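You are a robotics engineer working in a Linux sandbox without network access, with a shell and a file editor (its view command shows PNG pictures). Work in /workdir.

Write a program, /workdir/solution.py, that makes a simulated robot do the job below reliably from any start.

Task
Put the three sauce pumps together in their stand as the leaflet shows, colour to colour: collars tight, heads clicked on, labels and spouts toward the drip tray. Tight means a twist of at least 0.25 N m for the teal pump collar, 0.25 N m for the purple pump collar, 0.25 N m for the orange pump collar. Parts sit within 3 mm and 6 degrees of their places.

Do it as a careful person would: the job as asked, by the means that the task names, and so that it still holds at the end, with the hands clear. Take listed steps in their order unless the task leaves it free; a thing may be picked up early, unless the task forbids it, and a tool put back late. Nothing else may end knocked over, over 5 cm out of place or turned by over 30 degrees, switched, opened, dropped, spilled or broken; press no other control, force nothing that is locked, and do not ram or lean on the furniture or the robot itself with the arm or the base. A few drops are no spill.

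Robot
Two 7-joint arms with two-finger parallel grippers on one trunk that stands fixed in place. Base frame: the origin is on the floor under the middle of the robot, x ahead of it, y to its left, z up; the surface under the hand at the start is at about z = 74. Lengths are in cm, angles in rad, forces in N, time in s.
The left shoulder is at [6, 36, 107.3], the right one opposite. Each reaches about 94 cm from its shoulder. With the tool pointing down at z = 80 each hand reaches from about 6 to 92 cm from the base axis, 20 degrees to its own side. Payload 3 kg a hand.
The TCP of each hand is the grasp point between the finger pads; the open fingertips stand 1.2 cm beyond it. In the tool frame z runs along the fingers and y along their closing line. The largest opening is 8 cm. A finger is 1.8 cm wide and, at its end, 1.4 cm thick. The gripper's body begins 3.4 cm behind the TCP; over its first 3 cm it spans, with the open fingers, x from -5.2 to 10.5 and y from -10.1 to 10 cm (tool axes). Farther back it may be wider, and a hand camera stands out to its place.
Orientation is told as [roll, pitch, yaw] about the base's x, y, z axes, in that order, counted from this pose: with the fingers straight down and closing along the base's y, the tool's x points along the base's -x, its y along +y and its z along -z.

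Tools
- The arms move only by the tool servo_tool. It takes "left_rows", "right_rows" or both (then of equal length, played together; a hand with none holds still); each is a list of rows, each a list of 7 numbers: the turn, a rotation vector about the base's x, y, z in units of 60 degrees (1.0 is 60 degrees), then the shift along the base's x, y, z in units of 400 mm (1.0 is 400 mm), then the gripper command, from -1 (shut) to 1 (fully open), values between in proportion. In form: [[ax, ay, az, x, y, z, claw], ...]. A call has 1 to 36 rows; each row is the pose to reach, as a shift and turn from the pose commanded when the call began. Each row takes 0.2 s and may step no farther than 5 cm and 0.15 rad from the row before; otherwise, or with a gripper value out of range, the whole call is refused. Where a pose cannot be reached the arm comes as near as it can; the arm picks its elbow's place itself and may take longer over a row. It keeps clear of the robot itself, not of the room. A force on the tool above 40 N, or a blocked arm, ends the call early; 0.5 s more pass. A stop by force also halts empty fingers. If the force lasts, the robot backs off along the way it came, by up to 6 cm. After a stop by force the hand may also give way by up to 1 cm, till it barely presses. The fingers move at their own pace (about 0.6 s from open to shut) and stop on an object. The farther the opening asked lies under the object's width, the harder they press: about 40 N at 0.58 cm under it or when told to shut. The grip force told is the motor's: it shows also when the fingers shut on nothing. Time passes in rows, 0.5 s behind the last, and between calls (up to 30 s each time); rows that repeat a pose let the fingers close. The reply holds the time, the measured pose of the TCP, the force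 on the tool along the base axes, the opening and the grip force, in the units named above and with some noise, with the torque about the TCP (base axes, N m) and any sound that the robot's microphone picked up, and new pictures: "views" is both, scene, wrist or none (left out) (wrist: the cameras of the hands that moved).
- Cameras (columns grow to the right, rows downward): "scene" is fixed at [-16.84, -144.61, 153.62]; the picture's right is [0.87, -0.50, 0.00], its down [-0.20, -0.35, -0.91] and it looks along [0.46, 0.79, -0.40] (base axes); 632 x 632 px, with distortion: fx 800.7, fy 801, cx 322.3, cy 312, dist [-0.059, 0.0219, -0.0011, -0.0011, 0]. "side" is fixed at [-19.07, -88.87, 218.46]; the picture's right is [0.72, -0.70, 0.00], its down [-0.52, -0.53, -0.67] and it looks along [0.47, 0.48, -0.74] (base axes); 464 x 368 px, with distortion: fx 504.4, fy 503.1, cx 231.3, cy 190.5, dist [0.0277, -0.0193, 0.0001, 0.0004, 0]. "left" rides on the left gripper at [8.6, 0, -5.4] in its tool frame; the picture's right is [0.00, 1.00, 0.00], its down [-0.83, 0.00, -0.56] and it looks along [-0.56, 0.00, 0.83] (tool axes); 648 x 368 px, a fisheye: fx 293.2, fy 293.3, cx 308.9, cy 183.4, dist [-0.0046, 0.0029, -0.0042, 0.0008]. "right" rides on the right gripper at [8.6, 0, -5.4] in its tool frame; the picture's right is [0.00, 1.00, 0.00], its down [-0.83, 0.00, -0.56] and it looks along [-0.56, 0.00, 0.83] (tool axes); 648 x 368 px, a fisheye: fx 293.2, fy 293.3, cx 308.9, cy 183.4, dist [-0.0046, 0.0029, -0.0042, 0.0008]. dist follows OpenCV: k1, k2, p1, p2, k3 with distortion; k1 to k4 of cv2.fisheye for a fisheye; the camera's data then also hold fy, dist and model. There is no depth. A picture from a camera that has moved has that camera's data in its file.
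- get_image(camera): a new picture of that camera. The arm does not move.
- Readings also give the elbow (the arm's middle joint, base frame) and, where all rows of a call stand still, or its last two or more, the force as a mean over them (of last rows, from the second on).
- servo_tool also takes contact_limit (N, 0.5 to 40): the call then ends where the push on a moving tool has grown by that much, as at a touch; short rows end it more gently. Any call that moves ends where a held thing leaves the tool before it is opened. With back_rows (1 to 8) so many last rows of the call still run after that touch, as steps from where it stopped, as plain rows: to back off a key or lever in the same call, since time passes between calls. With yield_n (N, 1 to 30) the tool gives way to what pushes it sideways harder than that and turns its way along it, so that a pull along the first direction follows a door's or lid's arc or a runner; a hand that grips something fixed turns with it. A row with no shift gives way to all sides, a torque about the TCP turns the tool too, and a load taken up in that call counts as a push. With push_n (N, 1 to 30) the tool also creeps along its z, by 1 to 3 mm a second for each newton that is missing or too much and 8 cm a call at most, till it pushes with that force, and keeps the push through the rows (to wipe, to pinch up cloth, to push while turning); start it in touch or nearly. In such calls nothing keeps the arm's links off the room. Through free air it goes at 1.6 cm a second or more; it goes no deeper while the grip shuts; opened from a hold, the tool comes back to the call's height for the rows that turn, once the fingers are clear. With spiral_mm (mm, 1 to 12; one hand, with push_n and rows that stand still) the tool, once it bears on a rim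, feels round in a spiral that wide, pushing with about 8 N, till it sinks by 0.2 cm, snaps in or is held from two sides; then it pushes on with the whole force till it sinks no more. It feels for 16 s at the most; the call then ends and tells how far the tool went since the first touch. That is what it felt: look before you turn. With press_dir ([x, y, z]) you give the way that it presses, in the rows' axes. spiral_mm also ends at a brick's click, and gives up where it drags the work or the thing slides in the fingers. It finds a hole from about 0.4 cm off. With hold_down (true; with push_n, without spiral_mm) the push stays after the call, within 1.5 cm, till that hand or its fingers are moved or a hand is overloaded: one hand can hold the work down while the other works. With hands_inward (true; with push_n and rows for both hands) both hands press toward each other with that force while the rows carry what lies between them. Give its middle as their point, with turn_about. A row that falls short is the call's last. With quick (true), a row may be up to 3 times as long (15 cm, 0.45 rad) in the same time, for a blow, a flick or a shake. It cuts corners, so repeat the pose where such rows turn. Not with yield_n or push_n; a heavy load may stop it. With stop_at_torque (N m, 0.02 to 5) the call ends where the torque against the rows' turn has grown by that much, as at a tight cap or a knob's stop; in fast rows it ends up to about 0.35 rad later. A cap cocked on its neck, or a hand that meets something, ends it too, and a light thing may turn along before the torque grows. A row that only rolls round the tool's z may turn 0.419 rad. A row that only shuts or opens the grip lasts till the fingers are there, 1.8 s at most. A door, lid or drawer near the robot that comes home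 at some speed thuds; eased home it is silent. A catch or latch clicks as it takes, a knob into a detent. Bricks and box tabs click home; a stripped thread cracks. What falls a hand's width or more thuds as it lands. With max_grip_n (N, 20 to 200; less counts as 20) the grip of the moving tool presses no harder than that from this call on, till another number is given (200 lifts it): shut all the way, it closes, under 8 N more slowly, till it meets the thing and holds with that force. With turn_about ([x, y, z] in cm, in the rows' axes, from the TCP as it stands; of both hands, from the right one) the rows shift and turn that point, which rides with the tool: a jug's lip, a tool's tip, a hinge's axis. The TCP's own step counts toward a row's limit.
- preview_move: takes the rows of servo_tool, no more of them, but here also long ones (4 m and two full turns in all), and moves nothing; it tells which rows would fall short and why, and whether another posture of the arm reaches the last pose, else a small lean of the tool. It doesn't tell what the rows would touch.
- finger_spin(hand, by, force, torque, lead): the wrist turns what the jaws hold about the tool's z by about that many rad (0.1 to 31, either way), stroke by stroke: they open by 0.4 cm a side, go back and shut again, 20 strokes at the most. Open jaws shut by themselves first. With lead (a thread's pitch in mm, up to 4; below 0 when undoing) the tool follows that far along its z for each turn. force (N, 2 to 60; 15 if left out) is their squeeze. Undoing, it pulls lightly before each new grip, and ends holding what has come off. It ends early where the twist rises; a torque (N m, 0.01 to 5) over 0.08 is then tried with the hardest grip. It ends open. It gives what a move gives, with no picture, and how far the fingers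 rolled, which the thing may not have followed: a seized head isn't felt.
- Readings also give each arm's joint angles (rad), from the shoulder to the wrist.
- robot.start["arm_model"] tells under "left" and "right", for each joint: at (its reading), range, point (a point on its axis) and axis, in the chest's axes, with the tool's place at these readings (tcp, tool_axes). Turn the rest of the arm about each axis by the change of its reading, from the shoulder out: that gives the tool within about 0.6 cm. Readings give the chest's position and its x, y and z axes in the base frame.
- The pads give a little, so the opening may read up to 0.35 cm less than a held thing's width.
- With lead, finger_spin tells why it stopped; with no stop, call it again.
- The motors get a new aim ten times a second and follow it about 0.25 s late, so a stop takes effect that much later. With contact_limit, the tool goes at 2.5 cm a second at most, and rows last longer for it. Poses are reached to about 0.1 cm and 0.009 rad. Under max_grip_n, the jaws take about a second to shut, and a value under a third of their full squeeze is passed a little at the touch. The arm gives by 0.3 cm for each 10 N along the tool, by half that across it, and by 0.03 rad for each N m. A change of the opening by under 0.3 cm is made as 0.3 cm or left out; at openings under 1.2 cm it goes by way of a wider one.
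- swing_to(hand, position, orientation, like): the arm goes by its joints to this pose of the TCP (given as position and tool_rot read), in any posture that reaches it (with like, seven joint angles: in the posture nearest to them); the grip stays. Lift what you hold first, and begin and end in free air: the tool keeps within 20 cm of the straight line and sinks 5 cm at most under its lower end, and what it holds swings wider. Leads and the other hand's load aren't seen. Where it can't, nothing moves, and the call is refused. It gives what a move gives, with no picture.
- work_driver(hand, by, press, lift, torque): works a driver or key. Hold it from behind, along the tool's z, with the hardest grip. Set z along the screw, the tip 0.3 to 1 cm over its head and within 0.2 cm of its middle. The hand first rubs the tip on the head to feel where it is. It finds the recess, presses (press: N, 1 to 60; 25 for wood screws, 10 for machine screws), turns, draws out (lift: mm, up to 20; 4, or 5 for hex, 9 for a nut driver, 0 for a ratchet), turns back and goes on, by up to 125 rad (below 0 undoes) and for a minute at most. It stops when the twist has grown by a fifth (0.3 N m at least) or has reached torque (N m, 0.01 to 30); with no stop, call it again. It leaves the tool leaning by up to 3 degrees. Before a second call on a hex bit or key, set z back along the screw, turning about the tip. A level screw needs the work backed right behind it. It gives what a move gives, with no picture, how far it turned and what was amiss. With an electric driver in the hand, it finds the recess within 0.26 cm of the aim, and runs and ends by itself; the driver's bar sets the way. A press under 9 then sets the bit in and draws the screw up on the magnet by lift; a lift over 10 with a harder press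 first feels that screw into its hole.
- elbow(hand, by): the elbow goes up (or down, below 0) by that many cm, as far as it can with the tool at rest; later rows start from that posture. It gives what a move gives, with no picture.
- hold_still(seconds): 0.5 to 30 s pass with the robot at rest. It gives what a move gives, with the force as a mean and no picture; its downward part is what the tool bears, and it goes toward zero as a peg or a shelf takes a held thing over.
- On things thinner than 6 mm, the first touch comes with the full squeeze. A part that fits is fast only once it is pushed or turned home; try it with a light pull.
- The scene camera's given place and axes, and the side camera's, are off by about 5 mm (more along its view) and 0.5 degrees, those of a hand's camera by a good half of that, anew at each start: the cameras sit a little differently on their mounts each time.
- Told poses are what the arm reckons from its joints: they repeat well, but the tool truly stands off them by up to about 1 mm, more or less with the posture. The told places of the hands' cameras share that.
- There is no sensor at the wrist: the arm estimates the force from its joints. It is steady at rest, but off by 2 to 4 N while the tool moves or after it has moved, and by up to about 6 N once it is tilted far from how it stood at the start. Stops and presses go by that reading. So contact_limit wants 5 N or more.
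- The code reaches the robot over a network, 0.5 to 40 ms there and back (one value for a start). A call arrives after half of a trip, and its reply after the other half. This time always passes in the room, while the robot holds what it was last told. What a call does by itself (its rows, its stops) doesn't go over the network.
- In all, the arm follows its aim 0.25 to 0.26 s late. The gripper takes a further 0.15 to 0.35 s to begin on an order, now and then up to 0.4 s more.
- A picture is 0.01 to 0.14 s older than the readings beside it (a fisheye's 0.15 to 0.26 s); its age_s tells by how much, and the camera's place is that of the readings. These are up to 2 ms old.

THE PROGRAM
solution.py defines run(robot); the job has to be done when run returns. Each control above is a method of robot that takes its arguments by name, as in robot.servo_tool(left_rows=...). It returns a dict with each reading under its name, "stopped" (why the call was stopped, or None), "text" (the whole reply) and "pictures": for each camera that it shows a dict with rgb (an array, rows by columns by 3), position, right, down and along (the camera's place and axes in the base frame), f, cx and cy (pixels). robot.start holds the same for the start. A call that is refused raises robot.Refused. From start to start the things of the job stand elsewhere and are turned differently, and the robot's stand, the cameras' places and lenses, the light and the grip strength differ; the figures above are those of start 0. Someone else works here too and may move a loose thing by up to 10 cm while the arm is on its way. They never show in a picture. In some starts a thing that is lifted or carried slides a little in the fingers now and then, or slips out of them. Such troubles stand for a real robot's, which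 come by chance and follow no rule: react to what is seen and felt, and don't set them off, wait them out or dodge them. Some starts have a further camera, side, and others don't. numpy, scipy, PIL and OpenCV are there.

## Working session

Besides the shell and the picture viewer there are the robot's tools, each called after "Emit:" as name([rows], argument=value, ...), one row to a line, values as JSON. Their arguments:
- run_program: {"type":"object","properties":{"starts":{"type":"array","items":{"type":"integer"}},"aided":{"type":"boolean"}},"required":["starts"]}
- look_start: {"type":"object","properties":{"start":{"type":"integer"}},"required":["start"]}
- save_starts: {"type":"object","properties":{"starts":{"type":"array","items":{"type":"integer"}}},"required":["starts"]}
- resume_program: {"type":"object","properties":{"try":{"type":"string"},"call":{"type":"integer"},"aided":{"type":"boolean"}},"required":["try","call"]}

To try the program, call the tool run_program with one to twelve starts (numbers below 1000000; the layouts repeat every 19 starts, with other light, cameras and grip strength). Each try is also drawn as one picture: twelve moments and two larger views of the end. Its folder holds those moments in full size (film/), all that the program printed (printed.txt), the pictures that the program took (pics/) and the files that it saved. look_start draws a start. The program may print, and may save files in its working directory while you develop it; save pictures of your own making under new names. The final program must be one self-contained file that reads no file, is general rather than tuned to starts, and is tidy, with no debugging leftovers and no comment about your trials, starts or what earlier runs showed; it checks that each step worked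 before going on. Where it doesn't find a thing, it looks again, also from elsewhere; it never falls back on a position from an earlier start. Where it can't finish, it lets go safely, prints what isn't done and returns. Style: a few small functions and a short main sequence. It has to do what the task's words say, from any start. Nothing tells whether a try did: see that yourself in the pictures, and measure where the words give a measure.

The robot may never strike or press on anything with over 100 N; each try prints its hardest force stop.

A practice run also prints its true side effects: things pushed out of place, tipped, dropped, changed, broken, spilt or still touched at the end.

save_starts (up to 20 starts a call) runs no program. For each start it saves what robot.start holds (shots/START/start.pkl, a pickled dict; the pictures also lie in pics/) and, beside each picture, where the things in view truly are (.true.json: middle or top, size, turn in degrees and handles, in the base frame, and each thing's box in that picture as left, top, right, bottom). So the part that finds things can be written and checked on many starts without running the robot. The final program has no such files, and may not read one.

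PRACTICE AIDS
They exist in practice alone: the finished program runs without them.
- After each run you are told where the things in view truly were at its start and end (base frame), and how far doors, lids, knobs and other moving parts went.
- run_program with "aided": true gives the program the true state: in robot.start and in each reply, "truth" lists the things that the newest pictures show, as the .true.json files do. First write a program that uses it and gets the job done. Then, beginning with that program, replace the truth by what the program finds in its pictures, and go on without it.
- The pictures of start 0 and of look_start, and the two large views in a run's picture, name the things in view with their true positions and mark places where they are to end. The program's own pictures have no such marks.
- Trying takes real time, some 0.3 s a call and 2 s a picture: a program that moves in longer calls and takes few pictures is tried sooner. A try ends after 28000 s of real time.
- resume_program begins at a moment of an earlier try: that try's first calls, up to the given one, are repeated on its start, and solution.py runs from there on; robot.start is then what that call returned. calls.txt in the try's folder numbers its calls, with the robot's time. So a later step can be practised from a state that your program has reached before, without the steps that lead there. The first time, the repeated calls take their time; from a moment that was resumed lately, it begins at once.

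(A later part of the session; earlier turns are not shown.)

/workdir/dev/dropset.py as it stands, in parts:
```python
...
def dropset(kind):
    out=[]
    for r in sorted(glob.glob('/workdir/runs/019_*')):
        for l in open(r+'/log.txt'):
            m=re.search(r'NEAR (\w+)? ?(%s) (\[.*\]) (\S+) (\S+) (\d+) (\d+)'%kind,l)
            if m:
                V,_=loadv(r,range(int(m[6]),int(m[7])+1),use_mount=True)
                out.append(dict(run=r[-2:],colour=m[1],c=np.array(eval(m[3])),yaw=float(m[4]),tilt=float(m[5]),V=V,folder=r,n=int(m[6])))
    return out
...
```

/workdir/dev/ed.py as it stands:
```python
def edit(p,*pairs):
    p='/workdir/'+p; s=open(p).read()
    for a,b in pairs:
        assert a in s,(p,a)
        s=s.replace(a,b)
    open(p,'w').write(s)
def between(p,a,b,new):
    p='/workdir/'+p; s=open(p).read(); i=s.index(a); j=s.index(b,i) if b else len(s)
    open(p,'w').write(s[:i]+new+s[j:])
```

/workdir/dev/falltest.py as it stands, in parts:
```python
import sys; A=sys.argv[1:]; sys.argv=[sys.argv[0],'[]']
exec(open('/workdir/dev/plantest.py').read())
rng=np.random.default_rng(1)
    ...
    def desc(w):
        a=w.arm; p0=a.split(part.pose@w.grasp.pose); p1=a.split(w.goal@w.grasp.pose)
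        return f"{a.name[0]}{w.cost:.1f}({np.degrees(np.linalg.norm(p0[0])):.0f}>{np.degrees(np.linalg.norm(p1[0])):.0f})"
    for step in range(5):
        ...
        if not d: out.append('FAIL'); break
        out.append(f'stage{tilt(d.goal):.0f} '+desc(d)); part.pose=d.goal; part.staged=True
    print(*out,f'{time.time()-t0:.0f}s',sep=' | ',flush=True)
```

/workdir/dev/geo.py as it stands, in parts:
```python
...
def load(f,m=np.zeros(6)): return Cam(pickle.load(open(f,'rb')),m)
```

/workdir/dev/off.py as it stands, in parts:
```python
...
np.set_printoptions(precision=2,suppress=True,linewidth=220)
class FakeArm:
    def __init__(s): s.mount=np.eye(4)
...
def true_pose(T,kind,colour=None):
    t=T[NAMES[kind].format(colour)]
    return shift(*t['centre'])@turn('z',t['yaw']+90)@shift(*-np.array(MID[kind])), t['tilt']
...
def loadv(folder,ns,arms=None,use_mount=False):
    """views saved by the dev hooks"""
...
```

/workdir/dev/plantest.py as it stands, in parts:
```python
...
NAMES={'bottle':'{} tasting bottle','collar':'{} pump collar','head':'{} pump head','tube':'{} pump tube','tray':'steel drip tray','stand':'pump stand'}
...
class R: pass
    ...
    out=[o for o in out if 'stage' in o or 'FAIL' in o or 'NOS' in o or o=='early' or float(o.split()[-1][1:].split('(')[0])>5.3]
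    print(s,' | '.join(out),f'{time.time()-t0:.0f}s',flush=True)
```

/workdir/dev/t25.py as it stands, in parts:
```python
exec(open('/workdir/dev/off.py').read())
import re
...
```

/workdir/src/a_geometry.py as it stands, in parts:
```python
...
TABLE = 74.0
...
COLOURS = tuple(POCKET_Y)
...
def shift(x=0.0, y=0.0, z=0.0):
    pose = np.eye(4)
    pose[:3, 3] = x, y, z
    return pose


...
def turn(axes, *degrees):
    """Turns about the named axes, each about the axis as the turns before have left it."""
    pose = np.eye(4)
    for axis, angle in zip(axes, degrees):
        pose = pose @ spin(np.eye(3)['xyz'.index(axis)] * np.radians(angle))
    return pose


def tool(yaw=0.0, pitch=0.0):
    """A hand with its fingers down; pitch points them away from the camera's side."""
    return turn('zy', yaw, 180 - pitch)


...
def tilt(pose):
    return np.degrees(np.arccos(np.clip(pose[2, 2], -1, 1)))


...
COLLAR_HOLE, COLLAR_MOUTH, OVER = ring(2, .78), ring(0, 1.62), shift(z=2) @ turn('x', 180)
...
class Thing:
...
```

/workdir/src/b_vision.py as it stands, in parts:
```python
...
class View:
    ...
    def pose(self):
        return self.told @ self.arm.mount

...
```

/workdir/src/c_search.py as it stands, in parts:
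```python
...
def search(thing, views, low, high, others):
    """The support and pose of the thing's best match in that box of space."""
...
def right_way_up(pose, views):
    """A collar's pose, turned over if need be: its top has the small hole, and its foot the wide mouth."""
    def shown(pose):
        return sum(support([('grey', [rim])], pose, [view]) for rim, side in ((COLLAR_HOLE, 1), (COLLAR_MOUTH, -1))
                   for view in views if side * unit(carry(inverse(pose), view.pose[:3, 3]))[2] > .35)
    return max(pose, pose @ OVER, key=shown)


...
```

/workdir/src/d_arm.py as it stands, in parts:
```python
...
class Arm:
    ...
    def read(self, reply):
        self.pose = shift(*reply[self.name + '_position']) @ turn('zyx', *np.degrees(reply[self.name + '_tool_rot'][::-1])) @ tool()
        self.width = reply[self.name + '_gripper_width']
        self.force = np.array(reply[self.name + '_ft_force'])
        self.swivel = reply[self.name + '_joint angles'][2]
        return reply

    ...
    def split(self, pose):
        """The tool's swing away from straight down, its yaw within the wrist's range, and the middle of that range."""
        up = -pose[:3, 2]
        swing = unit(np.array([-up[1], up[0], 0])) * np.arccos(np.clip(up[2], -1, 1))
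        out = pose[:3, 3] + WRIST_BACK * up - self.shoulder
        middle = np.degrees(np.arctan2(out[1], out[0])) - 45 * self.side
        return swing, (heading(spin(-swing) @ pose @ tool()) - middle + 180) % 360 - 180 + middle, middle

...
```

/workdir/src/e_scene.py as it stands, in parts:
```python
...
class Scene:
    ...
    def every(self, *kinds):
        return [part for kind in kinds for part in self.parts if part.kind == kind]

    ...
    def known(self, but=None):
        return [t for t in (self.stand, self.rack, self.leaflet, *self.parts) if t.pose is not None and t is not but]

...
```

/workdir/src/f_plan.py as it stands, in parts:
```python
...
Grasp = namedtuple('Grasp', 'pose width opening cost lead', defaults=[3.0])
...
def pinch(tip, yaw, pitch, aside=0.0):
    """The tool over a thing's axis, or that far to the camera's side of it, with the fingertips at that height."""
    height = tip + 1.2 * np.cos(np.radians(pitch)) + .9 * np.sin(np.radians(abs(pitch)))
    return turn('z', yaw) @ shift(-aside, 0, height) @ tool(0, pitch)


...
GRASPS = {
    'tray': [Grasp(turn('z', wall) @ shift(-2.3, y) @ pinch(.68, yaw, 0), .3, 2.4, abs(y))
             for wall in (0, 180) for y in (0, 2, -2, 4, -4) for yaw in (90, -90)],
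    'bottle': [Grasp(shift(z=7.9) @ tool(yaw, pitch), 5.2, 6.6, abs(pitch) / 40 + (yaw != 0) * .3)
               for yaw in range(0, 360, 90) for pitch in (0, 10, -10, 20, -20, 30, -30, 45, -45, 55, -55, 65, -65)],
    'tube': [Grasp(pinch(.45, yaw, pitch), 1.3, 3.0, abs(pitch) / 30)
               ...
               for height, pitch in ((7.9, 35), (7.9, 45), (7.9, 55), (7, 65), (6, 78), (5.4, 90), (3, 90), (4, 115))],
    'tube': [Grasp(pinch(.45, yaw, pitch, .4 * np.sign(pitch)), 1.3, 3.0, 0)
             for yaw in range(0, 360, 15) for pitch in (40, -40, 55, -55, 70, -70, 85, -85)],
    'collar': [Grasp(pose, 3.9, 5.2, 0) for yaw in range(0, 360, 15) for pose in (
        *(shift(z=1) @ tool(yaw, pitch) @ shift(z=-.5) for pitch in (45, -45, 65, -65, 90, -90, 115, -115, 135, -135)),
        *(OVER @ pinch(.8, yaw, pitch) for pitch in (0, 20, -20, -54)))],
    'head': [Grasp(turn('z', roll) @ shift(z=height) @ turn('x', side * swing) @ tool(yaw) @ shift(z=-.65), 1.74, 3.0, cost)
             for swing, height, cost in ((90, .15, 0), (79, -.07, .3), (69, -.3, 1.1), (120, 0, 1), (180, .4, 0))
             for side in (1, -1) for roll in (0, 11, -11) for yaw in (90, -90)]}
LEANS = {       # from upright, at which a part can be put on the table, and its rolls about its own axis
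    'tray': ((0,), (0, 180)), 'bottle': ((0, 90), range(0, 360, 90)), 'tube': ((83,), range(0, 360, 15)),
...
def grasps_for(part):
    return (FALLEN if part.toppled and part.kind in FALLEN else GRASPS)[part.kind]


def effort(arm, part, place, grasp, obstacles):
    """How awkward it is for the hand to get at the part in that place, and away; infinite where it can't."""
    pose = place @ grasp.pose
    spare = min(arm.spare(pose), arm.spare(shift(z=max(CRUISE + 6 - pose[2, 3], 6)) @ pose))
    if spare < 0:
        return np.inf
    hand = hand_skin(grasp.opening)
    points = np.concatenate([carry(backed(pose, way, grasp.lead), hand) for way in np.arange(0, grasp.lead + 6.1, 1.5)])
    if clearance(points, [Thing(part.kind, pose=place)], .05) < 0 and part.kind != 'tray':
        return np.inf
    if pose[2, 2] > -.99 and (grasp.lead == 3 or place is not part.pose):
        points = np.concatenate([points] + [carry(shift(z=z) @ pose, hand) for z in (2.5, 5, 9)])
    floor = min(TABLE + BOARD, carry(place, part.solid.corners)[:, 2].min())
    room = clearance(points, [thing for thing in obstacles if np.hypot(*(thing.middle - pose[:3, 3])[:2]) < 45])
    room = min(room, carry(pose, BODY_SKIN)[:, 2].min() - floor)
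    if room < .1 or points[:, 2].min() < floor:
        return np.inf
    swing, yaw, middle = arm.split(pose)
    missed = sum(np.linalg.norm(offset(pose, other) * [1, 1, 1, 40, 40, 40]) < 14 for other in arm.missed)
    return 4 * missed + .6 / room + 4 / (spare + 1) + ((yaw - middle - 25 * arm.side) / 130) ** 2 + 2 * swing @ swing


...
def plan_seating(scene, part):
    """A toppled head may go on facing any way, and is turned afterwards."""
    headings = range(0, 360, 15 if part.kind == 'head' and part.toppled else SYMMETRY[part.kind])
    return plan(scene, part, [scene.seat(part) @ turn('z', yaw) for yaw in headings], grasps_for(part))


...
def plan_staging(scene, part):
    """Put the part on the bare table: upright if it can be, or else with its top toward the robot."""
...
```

Emit:
run_program(starts=[95,100,110,113], aided=true)

```text
start 95: the program ran to its end; ended at 1271 s after 534 calls; force stops 0; side effects: none; picture: runs/021_start95/film.png
truly, at the start (base frame, cm): teal tasting bottle middle [81.6, 28.6, 80.6], turned 94.0 degrees; teal pump tube middle [77.8, -46.8, 82.8], turned 90.0 degrees; purple tasting bottle middle [79.7, 10.4, 80.6], turned 163.0 degrees; purple pump tube middle [77.8, -31.2, 82.8], turned 90.0 degrees; orange tasting bottle middle [67.3, 24.1, 80.6], turned 100.0 degrees; orange pump tube middle [77.8, -39.0, 82.8], turned 90.0 degrees; steel drip tray middle [56.4, 25.3, 76.0], turned 111.0 degrees; teal pump collar middle [69.8, -39.0, 76.2], turned 90.0 degrees; teal pump head middle [58.9, -31.2, 76.5], turned -90.0 degrees; purple pump collar middle [67.7, -47.4, 76.2], turned 146.0 degrees; purple pump head middle [56.7, -37.5, 76.5], turned -132.0 degrees; orange pump collar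 middle [70.7, -32.5, 76.2], turned 126.0 degrees; orange pump head middle [58.9, -46.8, 76.5], turned -90.0 degrees; grey parts board middle [67.3, -39.0, 79.6], turned -90.0 degrees; grey bottle board middle [68.1, 20.5, 74.6], turned -89.0 degrees; pump stand middle [67.0, -9.0, 75.5], turned -90.0 degrees
truly, at the end (base frame, cm): teal tasting bottle middle [70.2, -0.5, 80.4], turned -90.0 degrees; teal pump tube middle [70.1, -0.4, 83.4], turned 126.0 degrees; purple tasting bottle middle [70.1, -8.9, 80.4], turned -89.0 degrees; purple pump tube middle [70.1, -8.9, 83.4], turned 94.0 degrees; orange tasting bottle middle [70.1, -17.4, 80.4], turned -89.0 degrees; orange pump tube middle [70.1, -17.5, 83.4], turned 113.0 degrees; steel drip tray middle [63.4, -9.0, 75.8], turned 90.0 degrees; teal pump collar middle [70.1, -24.3, 75.0], turned -103.0 degrees; teal pump head middle [47.7, -9.5, 75.0], turned -45.0 degrees; purple pump collar middle [70.1, -8.9, 85.4], turned -12.0 degrees; purple pump head middle [67.8, -9.0, 89.9], turned -90.0 degrees; orange pump collar middle [70.1, -17.4, 85.4], turned -61.0 degrees; orange pump head middle [67.7, -17.4, 89.9], turned -90.0 degrees; grey parts board middle [67.3, -39.0, 79.6], turned -90.0 degrees
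the orange bottle slipped out of the fingers
the orange tube slipped out of the fingers
the teal collar slipped out of the fingers
no hand can get at the teal collar
no hand can get at the teal collar
no hand can get at the teal collar
no hand can get at the teal collar
no hand can get at the teal collar
the purple head slipped out of the fingers
Not done: teal collar, teal head

start 100: the program ran to its end; ended at 1282 s after 524 calls; force stops 0; side effects: none; picture: runs/021_start100/film.png
truly, at the start (base frame, cm): teal tasting bottle middle [79.2, 29.3, 80.6], turned 157.0 degrees; teal pump tube middle [77.8, -41.8, 82.8], turned 90.0 degrees; purple tasting bottle middle [65.8, 18.8, 80.6], turned -163.0 degrees; purple pump tube middle [77.8, -26.2, 82.8], turned 90.0 degrees; orange tasting bottle middle [76.0, 17.2, 80.6], turned 174.0 degrees; orange pump tube middle [77.8, -34.0, 82.8], turned 90.0 degrees; steel drip tray middle [58.2, 30.5, 76.0], turned 88.0 degrees; teal pump collar middle [69.8, -34.0, 76.2], turned 90.0 degrees; teal pump head middle [58.9, -26.2, 76.5], turned -90.0 degrees; purple pump collar middle [68.0, -43.7, 76.2], turned 176.0 degrees; purple pump head middle [59.5, -34.0, 76.5], turned 116.0 degrees; orange pump collar middle [66.6, -22.1, 76.2], turned -166.0 degrees; orange pump head middle [70.3, -27.8, 76.5], turned 87.0 degrees; grey bottle board middle [67.3, 26.0, 74.6], turned -90.0 degrees; pump stand middle [67.0, -4.0, 75.5], turned -90.0 degrees; grey parts board middle [67.3, -34.0, 79.6], turned -90.0 degrees
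truly, at the end (base frame, cm): teal tasting bottle middle [70.2, 4.5, 80.4], turned -90.0 degrees; teal pump tube middle [79.5, -25.1, 76.3], turned 86.0 degrees; purple tasting bottle middle [70.1, -3.9, 80.4], turned -89.0 degrees; purple pump tube middle [70.2, -4.0, 83.4], turned 87.0 degrees; orange tasting bottle middle [70.2, -12.4, 80.4], turned -90.0 degrees; orange pump tube middle [70.2, -12.4, 83.4], turned 134.0 degrees; steel drip tray middle [63.4, -4.1, 75.8], turned 90.0 degrees; teal pump collar middle [43.2, -13.0, 75.0], turned 161.0 degrees; teal pump head middle [58.9, -26.2, 76.5], turned -90.0 degrees; purple pump collar middle [70.1, -3.9, 85.4], turned 85.0 degrees; purple pump head middle [67.8, -4.0, 89.8], turned -90.0 degrees; orange pump collar middle [70.2, -12.4, 85.4], turned 43.0 degrees; orange pump head middle [67.9, -12.4, 89.9], turned -91.0 degrees; grey parts board middle [67.3, -34.0, 79.6], turned -90.0 degrees; grey bottle board middle [67.3, 26.0, 74.6], turned -90.0 degrees
the purple bottle slipped out of the fingers
the teal tube slipped out of the fingers
no hand can get at the teal tube
no hand can get at the teal tube
no hand can get at the teal tube
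no hand can get at the teal tube
no hand can get at the teal tube
the orange collar is not where it was
the purple collar slipped out of the fingers
the purple head slipped out of the fingers
Not done: teal tube, teal collar, teal head

start 110: the program ran to its end; ended at 1214 s after 499 calls; force stops 0; side effects: none; picture: runs/021_start110/film.png
truly, at the start (base frame, cm): teal tasting bottle middle [68.8, 37.4, 80.6], turned 120.0 degrees; teal pump tube middle [77.8, -31.8, 82.8], turned 90.0 degrees; purple tasting bottle middle [76.5, 27.5, 80.6], turned -162.0 degrees; purple pump tube middle [77.8, -16.2, 82.8], turned 90.0 degrees; orange tasting bottle middle [71.1, 46.9, 80.6], turned -135.0 degrees; orange pump tube middle [77.8, -24.0, 82.8], turned 90.0 degrees; steel drip tray middle [54.8, 37.5, 76.0], turned 103.0 degrees; teal pump collar middle [65.7, -22.2, 76.2], turned -65.0 degrees; teal pump head middle [60.6, -13.2, 76.5], turned -84.0 degrees; purple pump collar middle [69.8, -31.8, 76.2], turned 90.0 degrees; purple pump head middle [59.6, -20.3, 76.5], turned -176.0 degrees; orange pump collar middle [69.2, -13.0, 76.2], turned -99.0 degrees; orange pump head middle [61.6, -37.3, 76.5], turned -33.0 degrees; grey parts board middle [67.3, -24.0, 79.6], turned -90.0 degrees; grey bottle board middle [67.3, 36.0, 74.6], turned -90.0 degrees; pump stand middle [67.0, 6.0, 75.5], turned -90.0 degrees
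truly, at the end (base frame, cm): teal tasting bottle middle [70.1, 14.5, 80.4], turned -90.0 degrees; teal pump tube middle [70.2, 14.5, 83.4], turned 79.0 degrees; purple tasting bottle middle [70.1, 6.0, 80.4], turned -89.0 degrees; purple pump tube middle [70.2, 6.0, 83.4], turned 78.0 degrees; orange tasting bottle middle [70.1, -2.4, 80.4], turned -90.0 degrees; orange pump tube middle [63.2, -10.1, 75.1], turned -114.0 degrees; steel drip tray middle [63.4, 6.0, 75.8], turned 90.0 degrees; teal pump collar middle [70.1, 14.5, 85.4], turned 169.0 degrees; teal pump head middle [67.8, 14.5, 89.9], turned -92.0 degrees; purple pump collar middle [70.1, 6.0, 85.4], turned -118.0 degrees; purple pump head middle [67.9, 6.0, 89.9], turned -90.0 degrees; orange pump collar middle [69.3, -13.2, 76.2], turned -100.0 degrees; orange pump head middle [61.6, -37.4, 76.5], turned -34.0 degrees; grey bottle board middle [67.3, 36.0, 74.6], turned -90.0 degrees; grey parts board middle [67.3, -24.1, 79.6], turned -90.0 degrees
the purple bottle slipped out of the fingers
the orange tube slipped out of the fingers
the fingers met something over the orange collar
no hand can get at the orange tube
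no hand can get at the orange tube
no hand can get at the orange tube
no hand can get at the orange tube
the purple collar slipped out of the fingers
no hand can get at the purple collar
Not done: orange tube, orange collar, orange head

start 113: the program ran to its end; ended at 1157 s after 469 calls; force stops 0; side effects: none; picture: runs/021_start113/film.png
truly, at the start (base frame, cm): teal tasting bottle middle [79.4, 33.3, 80.6], turned 146.0 degrees; teal pump tube middle [77.8, -31.8, 82.8], turned 90.0 degrees; purple tasting bottle middle [65.1, 26.2, 80.6], turned -117.0 degrees; purple pump tube middle [77.8, -16.2, 82.8], turned 90.0 degrees; orange tasting bottle middle [79.3, 42.6, 80.6], turned 177.0 degrees; orange pump tube middle [77.8, -24.0, 82.8], turned 90.0 degrees; steel drip tray middle [57.4, 38.6, 76.0], turned 86.0 degrees; teal pump collar middle [69.8, -24.0, 76.2], turned 90.0 degrees; teal pump head middle [58.9, -16.2, 76.5], turned -90.0 degrees; purple pump collar middle [69.8, -31.8, 76.2], turned 90.0 degrees; purple pump head middle [58.9, -24.0, 76.5], turned -90.0 degrees; orange pump collar middle [68.5, -14.6, 76.2], turned 162.0 degrees; orange pump head middle [58.9, -31.8, 76.5], turned -90.0 degrees; pump stand middle [67.0, 6.0, 75.5], turned -90.0 degrees; grey parts board middle [67.3, -24.0, 79.6], turned -90.0 degrees; grey bottle board middle [68.0, 34.8, 74.6], turned -91.0 degrees
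truly, at the end (base frame, cm): teal tasting bottle middle [70.1, 14.5, 80.4], turned -89.0 degrees; teal pump tube middle [69.2, -17.5, 76.3], turned 122.0 degrees; purple tasting bottle middle [70.1, 6.1, 80.4], turned -90.0 degrees; purple pump tube middle [70.2, 6.1, 83.4], turned 70.0 degrees; orange tasting bottle middle [70.2, -2.4, 80.4], turned -90.0 degrees; orange pump tube middle [70.2, -2.4, 83.4], turned 50.0 degrees; steel drip tray middle [63.4, 5.9, 75.8], turned 89.0 degrees; teal pump collar middle [48.0, 6.1, 75.0], turned 156.0 degrees; teal pump head middle [57.9, -14.2, 76.5], turned -84.0 degrees; purple pump collar middle [70.1, 6.1, 85.4], turned -57.0 degrees; purple pump head middle [67.8, 6.0, 89.9], turned -89.0 degrees; orange pump collar middle [70.2, -2.4, 85.4], turned -122.0 degrees; orange pump head middle [67.8, -2.4, 89.9], turned -90.0 degrees; grey bottle board middle [68.0, 34.8, 74.6], turned -91.0 degrees; grey parts board middle [67.3, -24.0, 79.6], turned -90.0 degrees
the teal bottle slipped out of the fingers
the teal tube slipped out of the fingers
the orange collar is not where it was
the teal head slipped out of the fingers
the purple collar slipped out of the fingers
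no hand can get at the teal tube
no hand can get at the teal tube
Not done: teal tube, teal collar, teal head
```

```bash
cd /workdir; for r in 95 100 110 113; do echo == $r; grep -E "INJECTED|TROUBLE|stage |swing|scan|near|GIVEN" runs/021_start$r/log.txt | awk '$1>130' | sed -E 's/np.float64//; s/array//' | cut -c1-135 | uniq -f3 | head -34; done
```

```text
== 95
 166.4 c73 v30 INJECTED DROP orange bottle [ 67.84  13.99 101.12]
 172.8 c74 v30 TROUBLE the orange bottle slipped out of the fingers
 202.7 c89 v35 scan orange bottle 0.23 [ 77.36 -18.06  73.97] yaw -71.9 tilt 100.9 ERR [  4.06 -31.66  -6.83] yaw 136.1 truetilt 41
 222.8 c100 v40 scan orange bottle 0.66 [73.16 13.81 80.78] yaw -28.6 tilt 40.3 ERR [-0.14  0.21 -0.02] yaw 179.4 truetilt 41
 248.8 c110 v44   near orange bottle 0.69 [73.23 13.76 80.65] yaw -27.6 tilt 41.6 ERR [-0.07  0.16 -0.15] yaw -179.6 truetilt 41
 265.3 c118 v48 stage orange bottle left 3.8 (([-0.03, -0.05,  0.  ]), (-27.486650676181526)) [47.96 -8.98 74.  ]
 342.1 c156 v60 stage purple bottle left 2.2 (([-0.05, -0.17,  0.  ]), (-14.422916663811279)) [47.96 -8.98 74.  ]
 466.4 c215 v74 INJECTED DROP orange tube [ 70.1  -17.38  97.94]
 468.7 c216 v74 TROUBLE the orange tube slipped out of the fingers
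 491.8 c228 v79 scan orange tube 0.7 [ 69.88 -17.13  83.51] yaw -3.3 tilt 1.1 ERR [-0.02  0.17  0.11] yaw 0.0 truetilt 0
 518.4 c236 v81 INJECTED SWING -11
 531.9 c243 v83    swing 0.7 was [47.96 -9.01 84.51] yaw -135.0 tilt 0.2 ERR [ 0.56  0.69 -0.19] yaw 0.0 truetilt 13 now [47.36 -9.62 8
 876.4 c325 v103 INJECTED DROP teal collar [ 70.05 -16.91  95.07]
 880.3 c326 v103 TROUBLE the teal collar slipped out of the fingers
 902.2 c338 v108 scan teal collar 0.22 [66.93 -2.4  80.24] yaw -175.8 tilt 87.3 ERR [-3.17 21.9   5.24] yaw 0.0 truetilt 180
 919.1 c348 v113 scan teal collar 0.54 [ 70.14 -24.17  75.21] yaw -39.1 tilt 8.1 ERR [0.04 0.13 0.21] yaw 0.0 truetilt 180
 936.7 c357 v117   near teal collar 0.7 [ 70.15 -24.19  75.15] yaw -1.2 tilt 4.9 ERR [0.05 0.11 0.15] yaw 0.0 truetilt 180
 936.7 c357 v117 stage teal head right 1.2 (([ 0., -0.,  0.]), (0.43763903538955873)) [49.49 -7.44 74.  ]
 976.4 c372 v121 TROUBLE no hand can get at the teal collar
 997.4 c382 v126 scan teal collar 0.66 [ 70.14 -24.17  75.  ] yaw -4.6 tilt 0.0 ERR [0.04 0.13 0.  ] yaw 0.0 truetilt 180
1011.6 c390 v130   near teal collar 0.71 [ 70.13 -24.2   75.  ] yaw -4.0 tilt 0.0 ERR [0.03 0.1  0.  ] yaw 0.0 truetilt 180
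1011.6 c390 v130 TROUBLE no hand can get at the teal collar
1029.4 c400 v135 scan teal collar 0.65 [ 70.14 -24.18  75.  ] yaw -19.5 tilt 0.0 ERR [0.04 0.12 0.  ] yaw 0.0 truetilt 180
1043.5 c408 v139   near teal collar 0.73 [ 70.16 -24.18  75.14] yaw 77.8 tilt 7.0 ERR [0.06 0.12 0.14] yaw 0.0 truetilt 180
1043.5 c408 v139 TROUBLE no hand can get at the teal collar
1061.1 c418 v144 scan teal collar 0.64 [ 70.2  -24.17  75.17] yaw -4.0 tilt 10.8 ERR [0.1  0.13 0.17] yaw 0.0 truetilt 180
1075.3 c426 v148   near teal collar 0.7 [ 70.13 -24.19  75.  ] yaw 5.2 tilt 0.0 ERR [0.03 0.11 0.  ] yaw 0.0 truetilt 180
1075.3 c426 v148 TROUBLE no hand can get at the teal collar
1092.5 c436 v153 scan teal collar 0.65 [ 70.11 -24.16  75.  ] yaw 22.7 tilt 0.0 ERR [0.01 0.14 0.  ] yaw 0.0 truetilt 180
1106.2 c444 v157   near teal collar 0.7 [ 70.16 -24.21  75.2 ] yaw -9.4 tilt 8.7 ERR [0.06 0.09 0.2 ] yaw 0.0 truetilt 180
1106.2 c444 v157 TROUBLE no hand can get at the teal collar
1106.2 c444 v157 GIVEN UP teal collar [ 70.16 -24.21  75.2 ] yaw 152.9 tilt 171.3 ERR [0.06 0.09 0.2 ] yaw 0.0 truetilt 180
1161.6 c476 v166 INJECTED DROP purple head [ 64.32 -23.94  95.06]
1165.6 c477 v166 TROUBLE the purple head slipped out of the fingers
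== 100
 218.2 c96 v34 INJECTED DROP purple bottle [ 67.05  12.69 100.57]
 223.1 c97 v34 TROUBLE the purple bottle slipped out of the fingers
 250.1 c110 v39 scan purple bottle 0.23 [ 84.02 -15.05  80.59] yaw 113.2 tilt 160.5 ERR [ 18.02 -33.85  -0.01] yaw -174.8 truetilt 0
 268.1 c120 v44 scan purple bottle 0.79 [65.87 18.87 80.6 ] yaw 110.1 tilt 0.0 ERR [-0.13  0.07 -0.  ] yaw -177.9 truetilt 0
 372.2 c169 v58 INJECTED SWING -11
 385.6 c176 v60    swing 0.96 was [48.08 -4.01 84.63] yaw 60.1 tilt 0.2 ERR [ 0.18  0.89 -0.17] yaw 0.0 truetilt 14 now [47.83 -4.92 84
 449.4 c207 v68 INJECTED DROP teal tube [ 73.45 -15.65 103.35]
 453.7 c208 v68 TROUBLE the teal tube slipped out of the fingers
 480.8 c221 v73 scan teal tube 0.3 [65.16  1.88 79.77] yaw 81.0 tilt 98.7 ERR [-14.34  26.78   3.47] yaw 0.0 truetilt 84
 502.4 c229 v77   near teal tube 0.29 [66.48  1.86 81.45] yaw 89.8 tilt 98.3 ERR [-13.02  26.76   5.15] yaw 0.0 truetilt 84
 531.6 c240 v82 scan teal tube 0.58 [ 79.39 -24.59  76.43] yaw -178.8 tilt 84.0 ERR [-0.11  0.31  0.13] yaw 0.0 truetilt 84
 553.9 c248 v86   near teal tube 0.54 [ 79.46 -24.66  76.44] yaw -178.9 tilt 84.7 ERR [-0.04  0.24  0.14] yaw 0.0 truetilt 84
 553.9 c248 v86 stage orange head right 2.1 (([0., 0., 0.]), (-17.91108341466093)) [47.78 -6.24 74.01]
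 585.2 c262 v90 stage orange collar right 1.3 (([0., 0., 0.]), (29.075417076112984)) [43.01  4.99 74.01]
 614.7 c276 v94 stage teal collar right 1.5 (([0., 0., 0.]), (-3.574679511211741)) [ 43.09 -13.01  74.01]
 642.1 c290 v98 TROUBLE no hand can get at the teal tube
 662.4 c300 v103 scan teal tube 0.54 [ 79.5  -24.68  76.46] yaw 176.7 tilt 84.7 ERR [-0.    0.22  0.16] yaw 0.0 truetilt 84
 681.4 c308 v107   near teal tube 0.53 [ 79.46 -24.68  76.37] yaw -175.1 tilt 85.0 ERR [-0.04  0.22  0.07] yaw 0.0 truetilt 84
 681.4 c308 v107 TROUBLE no hand can get at the teal tube
 702.0 c318 v112 scan teal tube 0.54 [ 79.5  -24.68  76.45] yaw -174.3 tilt 84.7 ERR [-0.    0.22  0.15] yaw 0.0 truetilt 84
 721.0 c326 v116   near teal tube 0.54 [ 79.46 -24.67  76.42] yaw -173.7 tilt 84.7 ERR [-0.04  0.23  0.12] yaw 0.0 truetilt 84
 721.0 c326 v116 TROUBLE no hand can get at the teal tube
 741.3 c336 v121 scan teal tube 0.53 [ 79.47 -24.68  76.45] yaw 177.4 tilt 84.6 ERR [-0.03  0.22  0.15] yaw 0.0 truetilt 84
 760.6 c344 v125   near teal tube 0.53 [ 79.48 -24.67  76.41] yaw -175.3 tilt 84.8 ERR [-0.02  0.23  0.11] yaw 0.0 truetilt 84
 760.6 c344 v125 TROUBLE no hand can get at the teal tube
 781.4 c354 v130 scan teal tube 0.53 [ 79.49 -24.69  76.46] yaw -176.4 tilt 85.1 ERR [-0.01  0.21  0.16] yaw 0.0 truetilt 84
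 801.7 c362 v134   near teal tube 0.53 [ 79.48 -24.68  76.4 ] yaw -177.5 tilt 84.7 ERR [-0.02  0.22  0.1 ] yaw 0.0 truetilt 84
 801.7 c362 v134 TROUBLE no hand can get at the teal tube
 801.7 c362 v134 GIVEN UP teal tube [ 79.48 -24.68  76.4 ] yaw -177.5 tilt 84.7 ERR [-0.02  0.22  0.1 ] yaw 0.0 truetilt 84
 823.0 c366 v136 TROUBLE the orange collar is not where it was
 849.4 c379 v141 scan orange collar 0.95 [49.71  5.64 75.  ] yaw -7.6 tilt 0.0 ERR [0.01 0.14 0.  ] yaw 0.0 truetilt 0
 982.2 c405 v147 INJECTED DROP purple collar [ 69.35 -18.    94.96]
 986.0 c406 v147 TROUBLE the purple collar slipped out of the fingers
1008.0 c418 v152 scan purple collar 0.85 [ 69.05 -23.01  76.2 ] yaw -10.2 tilt 0.0 ERR [ 0.05  0.19 -0.  ] yaw 0.0 truetilt 0
== 110
 177.4 c78 v30 INJECTED DROP purple bottle [ 71.24  10.08 100.63]
 181.2 c79 v30 TROUBLE the purple bottle slipped out of the fingers
 200.4 c91 v35 scan purple bottle 0.67 [72.72 14.82 82.3 ] yaw 61.5 tilt 0.8 ERR [-0.08  0.02 -0.1 ] yaw 90.5 truetilt 0
 317.9 c154 v52 INJECTED DROP orange tube [ 73.23 -10.96 103.12]
 321.6 c155 v52 TROUBLE the orange tube slipped out of the fingers
 344.2 c167 v57 scan orange tube 0.77 [ 63.17 -10.1   75.18] yaw -3.7 tilt 83.1 ERR [-0.03 -0.    0.08] yaw 0.0 truetilt 83
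 365.7 c175 v61   near orange tube 0.76 [ 63.17 -10.09  75.22] yaw -0.5 tilt 83.5 ERR [-0.03  0.01  0.12] yaw 0.0 truetilt 83
 365.7 c175 v61 stage teal head right 2.4 (([ 0., -0.,  0.]), (35.556440555304334)) [49.55  7.6  74.  ]
 405.8 c189 v65 stage orange collar right 3.3 (([ 0., -0.,  0.]), (-54.67707802307707)) [43.02 15.07 74.  ]
 420.9 c195 v67 TROUBLE the fingers met something over the orange collar
 423.9 c197 v67 stage purple head right 2.2 (([-0., -0.,  0.]), (94.2051360530638)) [42.74 12.82 74.  ]
 462.5 c212 v71 stage teal collar right 1.2 (([0., 0., 0.]), (27.95823167640284)) [48.01 -2.94 74.  ]
 496.0 c226 v75 TROUBLE no hand can get at the orange tube
 515.7 c236 v80 scan orange tube 0.78 [ 63.16 -10.09  75.2 ] yaw -1.2 tilt 83.3 ERR [-0.04  0.01  0.1 ] yaw 0.0 truetilt 83
 536.7 c244 v84   near orange tube 0.8 [ 63.15 -10.11  75.23] yaw -4.8 tilt 83.6 ERR [-0.05 -0.01  0.13] yaw 0.0 truetilt 83
 536.7 c244 v84 TROUBLE no hand can get at the orange tube
 558.5 c254 v89 scan orange tube 0.76 [ 63.2  -10.09  75.24] yaw -6.5 tilt 83.4 ERR [-0.    0.01  0.14] yaw 0.0 truetilt 83
 579.3 c262 v93   near orange tube 0.8 [ 63.17 -10.1   75.18] yaw -6.8 tilt 83.4 ERR [-0.03  0.    0.08] yaw 0.0 truetilt 83
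 579.3 c262 v93 TROUBLE no hand can get at the orange tube
 600.9 c272 v98 scan orange tube 0.78 [ 63.16 -10.09  75.2 ] yaw -6.4 tilt 83.5 ERR [-0.04  0.01  0.1 ] yaw 0.0 truetilt 83
 621.6 c280 v102   near orange tube 0.8 [ 63.16 -10.09  75.22] yaw -1.5 tilt 83.3 ERR [-0.04  0.01  0.12] yaw 0.0 truetilt 83
 621.6 c280 v102 TROUBLE no hand can get at the orange tube
 621.6 c280 v102 GIVEN UP orange tube [ 63.16 -10.09  75.22] yaw -1.5 tilt 83.3 ERR [-0.04  0.01  0.12] yaw 0.0 truetilt 83
 643.0 c288 v104 INJECTED SWING 11
 657.2 c295 v106    swing 0.73 was [48.02 15.13 84.62] yaw -164.8 tilt 0.0 ERR [-0.68 -0.37 -0.08] yaw 0.0 truetilt 13 now [48.78 15.57
 724.0 c326 v114 INJECTED DROP purple collar [69.96 -8.49 95.09]
 727.7 c327 v114 TROUBLE the purple collar slipped out of the fingers
 755.4 c341 v119 scan purple collar 0.2 [66.27  5.74 82.68] yaw -176.3 tilt 120.4 ERR [-3.93 27.24  6.48] yaw 0.0 truetilt 180
 772.6 c351 v124 scan purple collar 0.92 [ 70.18 -21.48  76.2 ] yaw -1.2 tilt 0.0 ERR [-0.02  0.02  0.  ] yaw 0.0 truetilt 180
 772.6 c351 v124 stage purple collar right 5.8 (([-0.49, -0.81,  0.  ]), (148.83591697880806)) [48.72 14.36 76.18]
 808.1 c367 v128 TROUBLE no hand can get at the purple collar
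 834.0 c378 v133 scan purple collar 0.91 [48.06 14.81 76.07] yaw 140.4 tilt 91.5 ERR [0.06 0.01 0.07] yaw 0.0 truetilt 90
 849.3 c386 v137   near purple collar 0.9 [48.05 14.81 76.07] yaw 138.5 tilt 91.2 ERR [0.05 0.01 0.07] yaw 0.0 truetilt 90
 849.3 c386 v137 stage purple collar left 1.8 (([-0.03, -0.01,  0.  ]), (-42.43281674492562)) [48.97 14.81 76.18]
== 113
 240.0 c103 v38 INJECTED DROP teal bottle [ 77.3   29.25 100.7 ]
 246.3 c104 v38 TROUBLE the teal bottle slipped out of the fingers
 267.7 c116 v43 scan teal bottle 0.25 [68.23  2.03 80.12] yaw -76.7 tilt 175.2 ERR [-11.47 -31.37  -0.48] yaw 47.3 truetilt 0
 287.7 c127 v48 scan teal bottle 0.82 [79.8  33.25 80.6 ] yaw 55.1 tilt 0.0 ERR [ 0.1  -0.15  0.  ] yaw 179.1 truetilt 0
 353.2 c159 v58 INJECTED SWING -11
 366.4 c166 v60    swing 0.77 was [47.94  6.17 84.57] yaw 14.7 tilt 0.2 ERR [ 0.64  0.47 -0.03] yaw 0.0 truetilt 13 now [47.18  5.74 84
 430.5 c198 v68 INJECTED DROP teal tube [ 75.5  -17.34 103.37]
 435.6 c199 v68 TROUBLE the teal tube slipped out of the fingers
 462.7 c212 v73 scan teal tube 0.27 [56.2  -3.37 89.98] yaw 67.8 tilt 94.9 ERR [-13.    14.13  13.68] yaw 0.0 truetilt 83
 486.8 c223 v78 scan teal tube 0.75 [ 69.01 -17.61  76.33] yaw 25.6 tilt 83.4 ERR [-0.19 -0.11  0.03] yaw 0.0 truetilt 83
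 515.1 c232 v82   near teal tube 0.78 [ 69.23 -17.5   76.38] yaw 20.2 tilt 83.4 ERR [ 0.03 -0.    0.08] yaw 0.0 truetilt 83
 515.1 c232 v82 stage orange collar right 2.5 (([ 0., -0.,  0.]), (-45.345185447864026)) [47.95  6.16 74.  ]
 538.0 c238 v84 TROUBLE the orange collar is not where it was
 541.1 c240 v84 stage teal collar right 1.6 (([-0.,  0.,  0.]), (2.0962869436326628)) [47.95  6.16 74.  ]
 568.6 c254 v88 stage teal head right 1.5 (([0., 0., 0.]), (-0.07331499160109445)) [43.31 17.44 74.  ]
 600.7 c263 v90 INJECTED DROP teal head [55.35 -5.   95.1 ]
 605.6 c264 v90 TROUBLE the teal head slipped out of the fingers
 609.0 c266 v90 stage purple head right 1.4 (([0., 0., 0.]), (0.035683399734175225)) [43.18 -0.56 74.  ]
 649.1 c280 v94 stage purple collar right 2.0 (([ 0., -0.,  0.]), (1.2695107314708451)) [48.02 15.16 74.  ]
 665.8 c289 v96 INJECTED DROP purple collar [ 65.87 -23.48  95.05]
 671.9 c290 v96 TROUBLE the purple collar slipped out of the fingers
 675.3 c292 v96 TROUBLE no hand can get at the teal tube
 693.6 c302 v101 scan teal tube 0.76 [ 69.24 -17.48  76.36] yaw 31.1 tilt 83.4 ERR [0.04 0.02 0.06] yaw 0.0 truetilt 83
 712.0 c310 v105   near teal tube 0.79 [ 69.22 -17.5   76.35] yaw 34.7 tilt 83.3 ERR [ 0.02 -0.    0.05] yaw 0.0 truetilt 83
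 712.0 c310 v105 TROUBLE no hand can get at the teal tube
 712.0 c310 v105 GIVEN UP teal tube [ 69.22 -17.5   76.35] yaw 34.7 tilt 83.3 ERR [ 0.02 -0.    0.05] yaw 0.0 truetilt 83
 734.0 c321 v110 scan orange collar 0.9 [ 65.5  -15.42  76.2 ] yaw 10.2 tilt 0.0 ERR [-0.   -0.02  0.  ] yaw 0.0 truetilt 0
 860.2 c347 v119 scan purple collar 0.37 [65.42  6.1  81.88] yaw 169.1 tilt 120.3 ERR [-4.48 37.8   5.68] yaw 0.0 truetilt 0
 876.5 c357 v124 scan purple collar 0.39 [66.92  5.98 80.84] yaw -2.6 tilt 61.9 ERR [-2.98 37.68  4.64] yaw 0.0 truetilt 0
 895.7 c367 v128   near purple collar 0.26 [66.33  6.1  81.12] yaw 1.9 tilt 90.3 ERR [-3.57 37.8   4.92] yaw 0.0 truetilt 0
 914.0 c378 v133 scan purple collar 0.17 [44.13 -0.25 76.89] yaw 1.4 tilt 29.7 ERR [-25.77  31.45   0.69] yaw 0.0 truetilt 0
 932.7 c388 v138 scan purple collar 0.08 [55.36 13.97 84.99] yaw -119.9 tilt 28.7 ERR [-14.54  45.67   8.79] yaw 0.0 truetilt 0
 961.9 c402 v143 scan purple collar 0.92 [ 69.97 -31.75  76.2 ] yaw 1.4 tilt 0.0 ERR [ 0.07 -0.05  0.  ] yaw 0.0 truetilt 0
```

```bash
cd /workdir && export OMP_NUM_THREADS=1 OPENBLAS_NUM_THREADS=1 && cat > dev/cases.py <<'E'
import sys; A=sys.argv[1:]; sys.argv=[sys.argv[0],'[]']
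exec(open('/workdir/dev/plantest.py').read())
src=open('/workdir/dev/off.py').read(); exec(src[src.index('class FakeArm'):])
import os
CASES=[('021_start95',range(154,158),'collar','teal'),('021_start100',range(131,135),'tube','teal'),('021_start110',range(99,103),'tube','orange'),('021_start113',range(102,106),'tube','teal'),('021_start110',range(134,138),'collar','purple')]
def case(run,ns,kind,colour):
    f=f'/workdir/tmp/case_{run}_{kind}.pkl'
    if not os.path.exists(f):
        T={}
        for n in range(1,ns[-1]+1):
            for t in pickle.load(open(f'/workdir/runs/{run}/v/{n:03d}.pkl','rb'))['truth'] or []: T[t['name']]=t
        V,_=loadv('/workdir/runs/'+run,ns,use_mount=True); c=np.array(T[NAMES[kind].format(colour)]['centre'])
        s,p=search(Thing(kind,colour),V,[*c[:2]-8,TABLE],[*c[:2]+8,TABLE+6],[])
        if kind=='collar': p=right_way_up(p,V)
        pickle.dump((T,p),open(f,'wb'))
    T,p=pickle.load(open(f,'rb')); r=R(); r.start=pickle.load(open('/workdir/shots/0/start.pkl','rb')); sc=Scene(r)
    for b,c in zip(sc.every('bottle'),COLOURS): b.colour=c
    for th in [sc.stand]+sc.parts: th.pose=true_pose(T,th.kind,th.colour)[0]; th.views=[1]
    sc.leaflet.pose=sc.stand.pose; sc.rack.pose=sc.stand.pose@shift(10.8,-30,11.2); part=sc.part(kind,colour); part.pose=p
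    return sc,part
def desc(part,w):
    a=w.arm; p0=a.split(part.pose@w.grasp.pose); p1=a.split(w.goal@w.grasp.pose)
    return f"{a.name[0]}{w.cost:.1f}({np.degrees(np.linalg.norm(p0[0])):.0f}>{np.degrees(np.linalg.norm(p1[0])):.0f})"
def walk(sc,part):
    out=[]
    for step in range(5):
        w=plan_seating(sc,part); d=plan_staging(sc,part) if not w or w.cost>5.5 else None
        if w and not (d and d.cost<w.cost-1.5): out.append('SEAT '+desc(part,w)); break
        if not d: out.append('FAIL'); break
        out.append(f'stage{tilt(d.goal):.0f} '+desc(part,d)); part.pose=d.goal; part.staged=True
    return out
if A and A[0]=='go':
  for c in CASES:
    sc,part=case(*c); t0=time.time()
    E=[effort(a,part,part.pose,g,sc.known(part)) for a in sc.arms for g in grasps_for(part)]
    print(c[0],part,'origin',part.pose[:3,3]-sc.stand.pose[:3,3],'axis',part.pose[:3,2],'takes',np.isfinite(E).sum(),walk(sc,part),f'{time.time()-t0:.0f}s',flush=True)
E
python dev/cases.py go; grep -A14 "stage purple collar right" runs/021_start110/log.txt | cut -c1-220;  grep -A14 "stage purple collar left" runs/021_start110/log.txt | cut -c1-220; grep -A6 "stage orange collar right 3.3" runs/021_start110/log.txt | cut -c1-220
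```

```text
021_start95 teal collar origin [  3.03 -15.21   2.19] axis [ 0.14 -0.   -0.99] takes 0 ['FAIL'] 1s
021_start100 teal tube origin [ 10.09 -20.7    2.63] axis [-1.   -0.01  0.09] takes 0 ['FAIL'] 0s
021_start110 orange tube origin [ -1.45 -16.29   1.51] axis [ 0.99 -0.08  0.12] takes 0 ['FAIL'] 0s
021_start113 teal tube origin [  4.33 -22.38   2.63] axis [0.88 0.47 0.12] takes 0 ['FAIL'] 0s
021_start110 purple collar origin [-18.21   8.13   2.09] axis [-0.74  0.68 -0.02] takes 28 ['stage97 l1.9(2>7)', 'SEAT r6.6(32>65)'] 5s
 772.6 c351 v124 stage purple collar right 5.8 (array([-0.49, -0.81,  0.  ]), np.float64(148.83591697880806)) [48.72 14.36 76.18]
 788.4 c354 v125    confirm [0.67 0.8 ] 0.09
 788.4 c354 v125    refit [ 70.11 -21.39  76.35] yaw 65.4 tilt 174.9 ERR [-0.09  0.11  0.15] yaw 0.0 truetilt 180
 789.8 c356 v126    confirm [0.65 0.7 ] 0.03
 789.8 c356 v126    refit [ 70.09 -21.37  76.51] yaw -1.3 tilt 176.3 ERR [-0.11  0.13  0.31] yaw 0.0 truetilt 180
 792.2 c358 v126    feel -0.08 [-1.4 -0.9  0.7] 
 794.1 c359 v126    feel 0.01 [-1.1 -0.6  0.9] 
 795.8 c360 v126    grip 3.88 [-1.  -0.9  0.8]
 801.3 c362 v127    in hand 0.65 0.65 0.11 [-0.    0.01  0.1  -0.01  0.14 -0.01] was [48.01 15.   79.05] yaw 105.0 tilt 97.1 ERR [ 0.11 -0.1   0.15] yaw 0.0 truetilt 99 now [47.97 15.03 78.96] yaw 105.0 tilt 97.2 ERR [ 0
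 804.5 c364 v127    feel 0.13 [-0.9  1.  -1.6] stopped in row 7 (right hand): the force on the tool changed
 808.1 c367 v128    let go 0.75 [ 0.08  0.28 -0.05 -0.28 -0.26 -0.19] [47.9  14.88 76.  ] yaw 104.9 tilt 96.5 ERR [-0.1   0.08 -0.  ] yaw 0.0 truetilt 90
 808.1 c367 v128 TROUBLE no hand can get at the purple collar
 834.0 c378 v133 scan purple collar 0.91 [48.06 14.81 76.07] yaw 140.4 tilt 91.5 ERR [0.06 0.01 0.07] yaw 0.0 truetilt 90
 849.3 c386 v137   near purple collar 0.9 [48.05 14.81 76.07] yaw 138.5 tilt 91.2 ERR [0.05 0.01 0.07] yaw 0.0 truetilt 90
 849.3 c386 v137 stage purple collar left 1.8 (array([-0.03, -0.01,  0.  ]), np.float64(-42.43281674492562)) [48.97 14.81 76.18]
 849.3 c386 v137 stage purple collar left 1.8 (array([-0.03, -0.01,  0.  ]), np.float64(-42.43281674492562)) [48.97 14.81 76.18]
 859.8 c388 v138    confirm [0.88 0.88] 0.01
 859.8 c388 v138    refit [48.05 14.81 76.07] yaw 137.4 tilt 91.2 ERR [0.05 0.01 0.07] yaw 0.0 truetilt 90
 861.2 c390 v139    confirm [0.87 0.92] 0.05
 861.2 c390 v139    refit [48.03 14.8  76.04] yaw 136.8 tilt 90.7 ERR [ 0.03 -0.    0.04] yaw 0.0 truetilt 90
 865.0 c392 v139    feel -0.07 [-0.5 -0.7  3.8] 
 866.6 c393 v139    grip 3.92 [-0.5 -0.6  3.7]
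 870.4 c395 v140    in hand 0.68 0.68 0.03 [-0.    0.03 -0.01 -0.03 -0.17 -0.03] was [48.   15.06 79.08] yaw 165.0 tilt 97.2 ERR [ 0.   -0.04  0.08] yaw 0.0 truetilt 97 now [48.01 15.08 79.09] yaw 165.0 tilt 97.4 ERR [ 0
 873.6 c397 v140    feel 0.08 [-1.2  1.1  2.9] stopped in row 7 (left hand): the force on the tool changed 
 877.2 c400 v141    let go 0.73 [-0.11  0.04 -0.09 -0.01 -0.73 -0.58] [48.08 15.01 76.27] yaw 164.5 tilt 96.2 ERR [-0.22  0.11  0.27] yaw 0.0 truetilt 90
 877.2 c400 v141 seat purple collar right 6.7 (array([-0.13, -0.53,  0.  ]), np.float64(165.12461833208425)) (array([-0.  , -1.13,  0.  ]), np.float64(-0.03278801325426173))
 891.5 c404 v142    confirm [0.54 0.55] 0.32
 891.5 c404 v142    refit [48.21 14.94 76.1 ] yaw 162.8 tilt 91.0 ERR [-0.09  0.04  0.1 ] yaw 0.0 truetilt 90
 892.9 c406 v143    confirm [0.81 0.91] 0.06
 892.9 c406 v143    refit [48.19 14.97 76.17] yaw 163.8 tilt 90.6 ERR [-0.11  0.07  0.17] yaw 0.0 truetilt 90
 405.8 c189 v65 stage orange collar right 3.3 (array([ 0., -0.,  0.]), np.float64(-54.67707802307707)) [43.02 15.07 74.  ]
 415.3 c191 v66    confirm [0.72 0.79] 0.11
 415.3 c191 v66    refit [ 69.16 -12.92  76.2 ] yaw -22.5 tilt 0.0 ERR [-0.04  0.08  0.  ] yaw 0.0 truetilt 0
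 418.1 c193 v67    confirm [0.77 0.78] 0.04
 418.1 c193 v67    refit [ 69.13 -12.93  76.2 ] yaw -26.5 tilt 0.0 ERR [-0.07  0.07  0.  ] yaw 0.0 truetilt 0
 420.9 c195 v67    feel 1.89 [-2.6  2.3 -0.9] stopped in row 5 (right hand): the force on the tool changed
 420.9 c195 v67 TROUBLE the fingers met something over the orange collar
```

```bash
cd /workdir && export OMP_NUM_THREADS=1 OPENBLAS_NUM_THREADS=1 && python - <<'E'
exec(open('dev/ed.py').read())
between('src/f_plan.py',"    'tube': [Grasp(pinch(.45, yaw, pitch, .4","    'head': [Grasp(turn('z', roll)",
"""    'tube': [Grasp(pinch(.45, yaw, pitch, .4 * np.sign(pitch)), 1.3, 3.0, 0)
             for yaw in range(0, 360, 15) for pitch in (40, -40, 55, -55, 70, -70, 85, -85)] + [
        Grasp(shift(z=height) @ tool(yaw, side * pitch) @ shift(z=-back), width, width + 1.3, 2.5, 5.0)
        for height, width, back in ((3.1, .78, .7), (-1.6, 1.7, .5), (-5, .6, .8), (-7.7, .6, .88))
        for yaw in range(0, 360, 10) for side in (1, -1) for pitch in (45, 65, 90, 115, 135)],
    'collar': [Grasp(shift(z=1) @ tool(yaw, side * pitch) @ shift(z=-.5), 3.9, 5.2, 0)
               for yaw in range(0, 360, 15) for side in (1, -1) for pitch in (45, 65, 90, 115, 135)] + [
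        grasp._replace(pose=OVER @ grasp.pose) for grasp in GRASPS['collar']],
""")
edit('src/f_plan.py',("    if spare < 0:\n","    if spare < 0 or pose[2, 2] > .05:\n"))
E
python dev/cases.py go
```

```text
021_start95 teal collar origin [  3.03 -15.21   2.19] axis [ 0.14 -0.   -0.99] takes 0 ['FAIL'] 2s
021_start100 teal tube origin [ 10.09 -20.7    2.63] axis [-1.   -0.01  0.09] takes 1 ['SEAT r12.6(41>45)'] 3s
021_start110 orange tube origin [ -1.45 -16.29   1.51] axis [ 0.99 -0.08  0.12] takes 20 ['stage83 r6.1(7>7)', 'SEAT l8.0(20>65)'] 7s
021_start113 teal tube origin [  4.33 -22.38   2.63] axis [0.88 0.47 0.12] takes 1 ['stage83 r10.8(8>9)', 'SEAT l6.1(28>55)'] 6s
021_start110 purple collar origin [-18.21   8.13   2.09] axis [-0.74  0.68 -0.02] takes 30 ['stage97 l1.9(2>7)', 'SEAT r6.6(32>65)'] 6s
```

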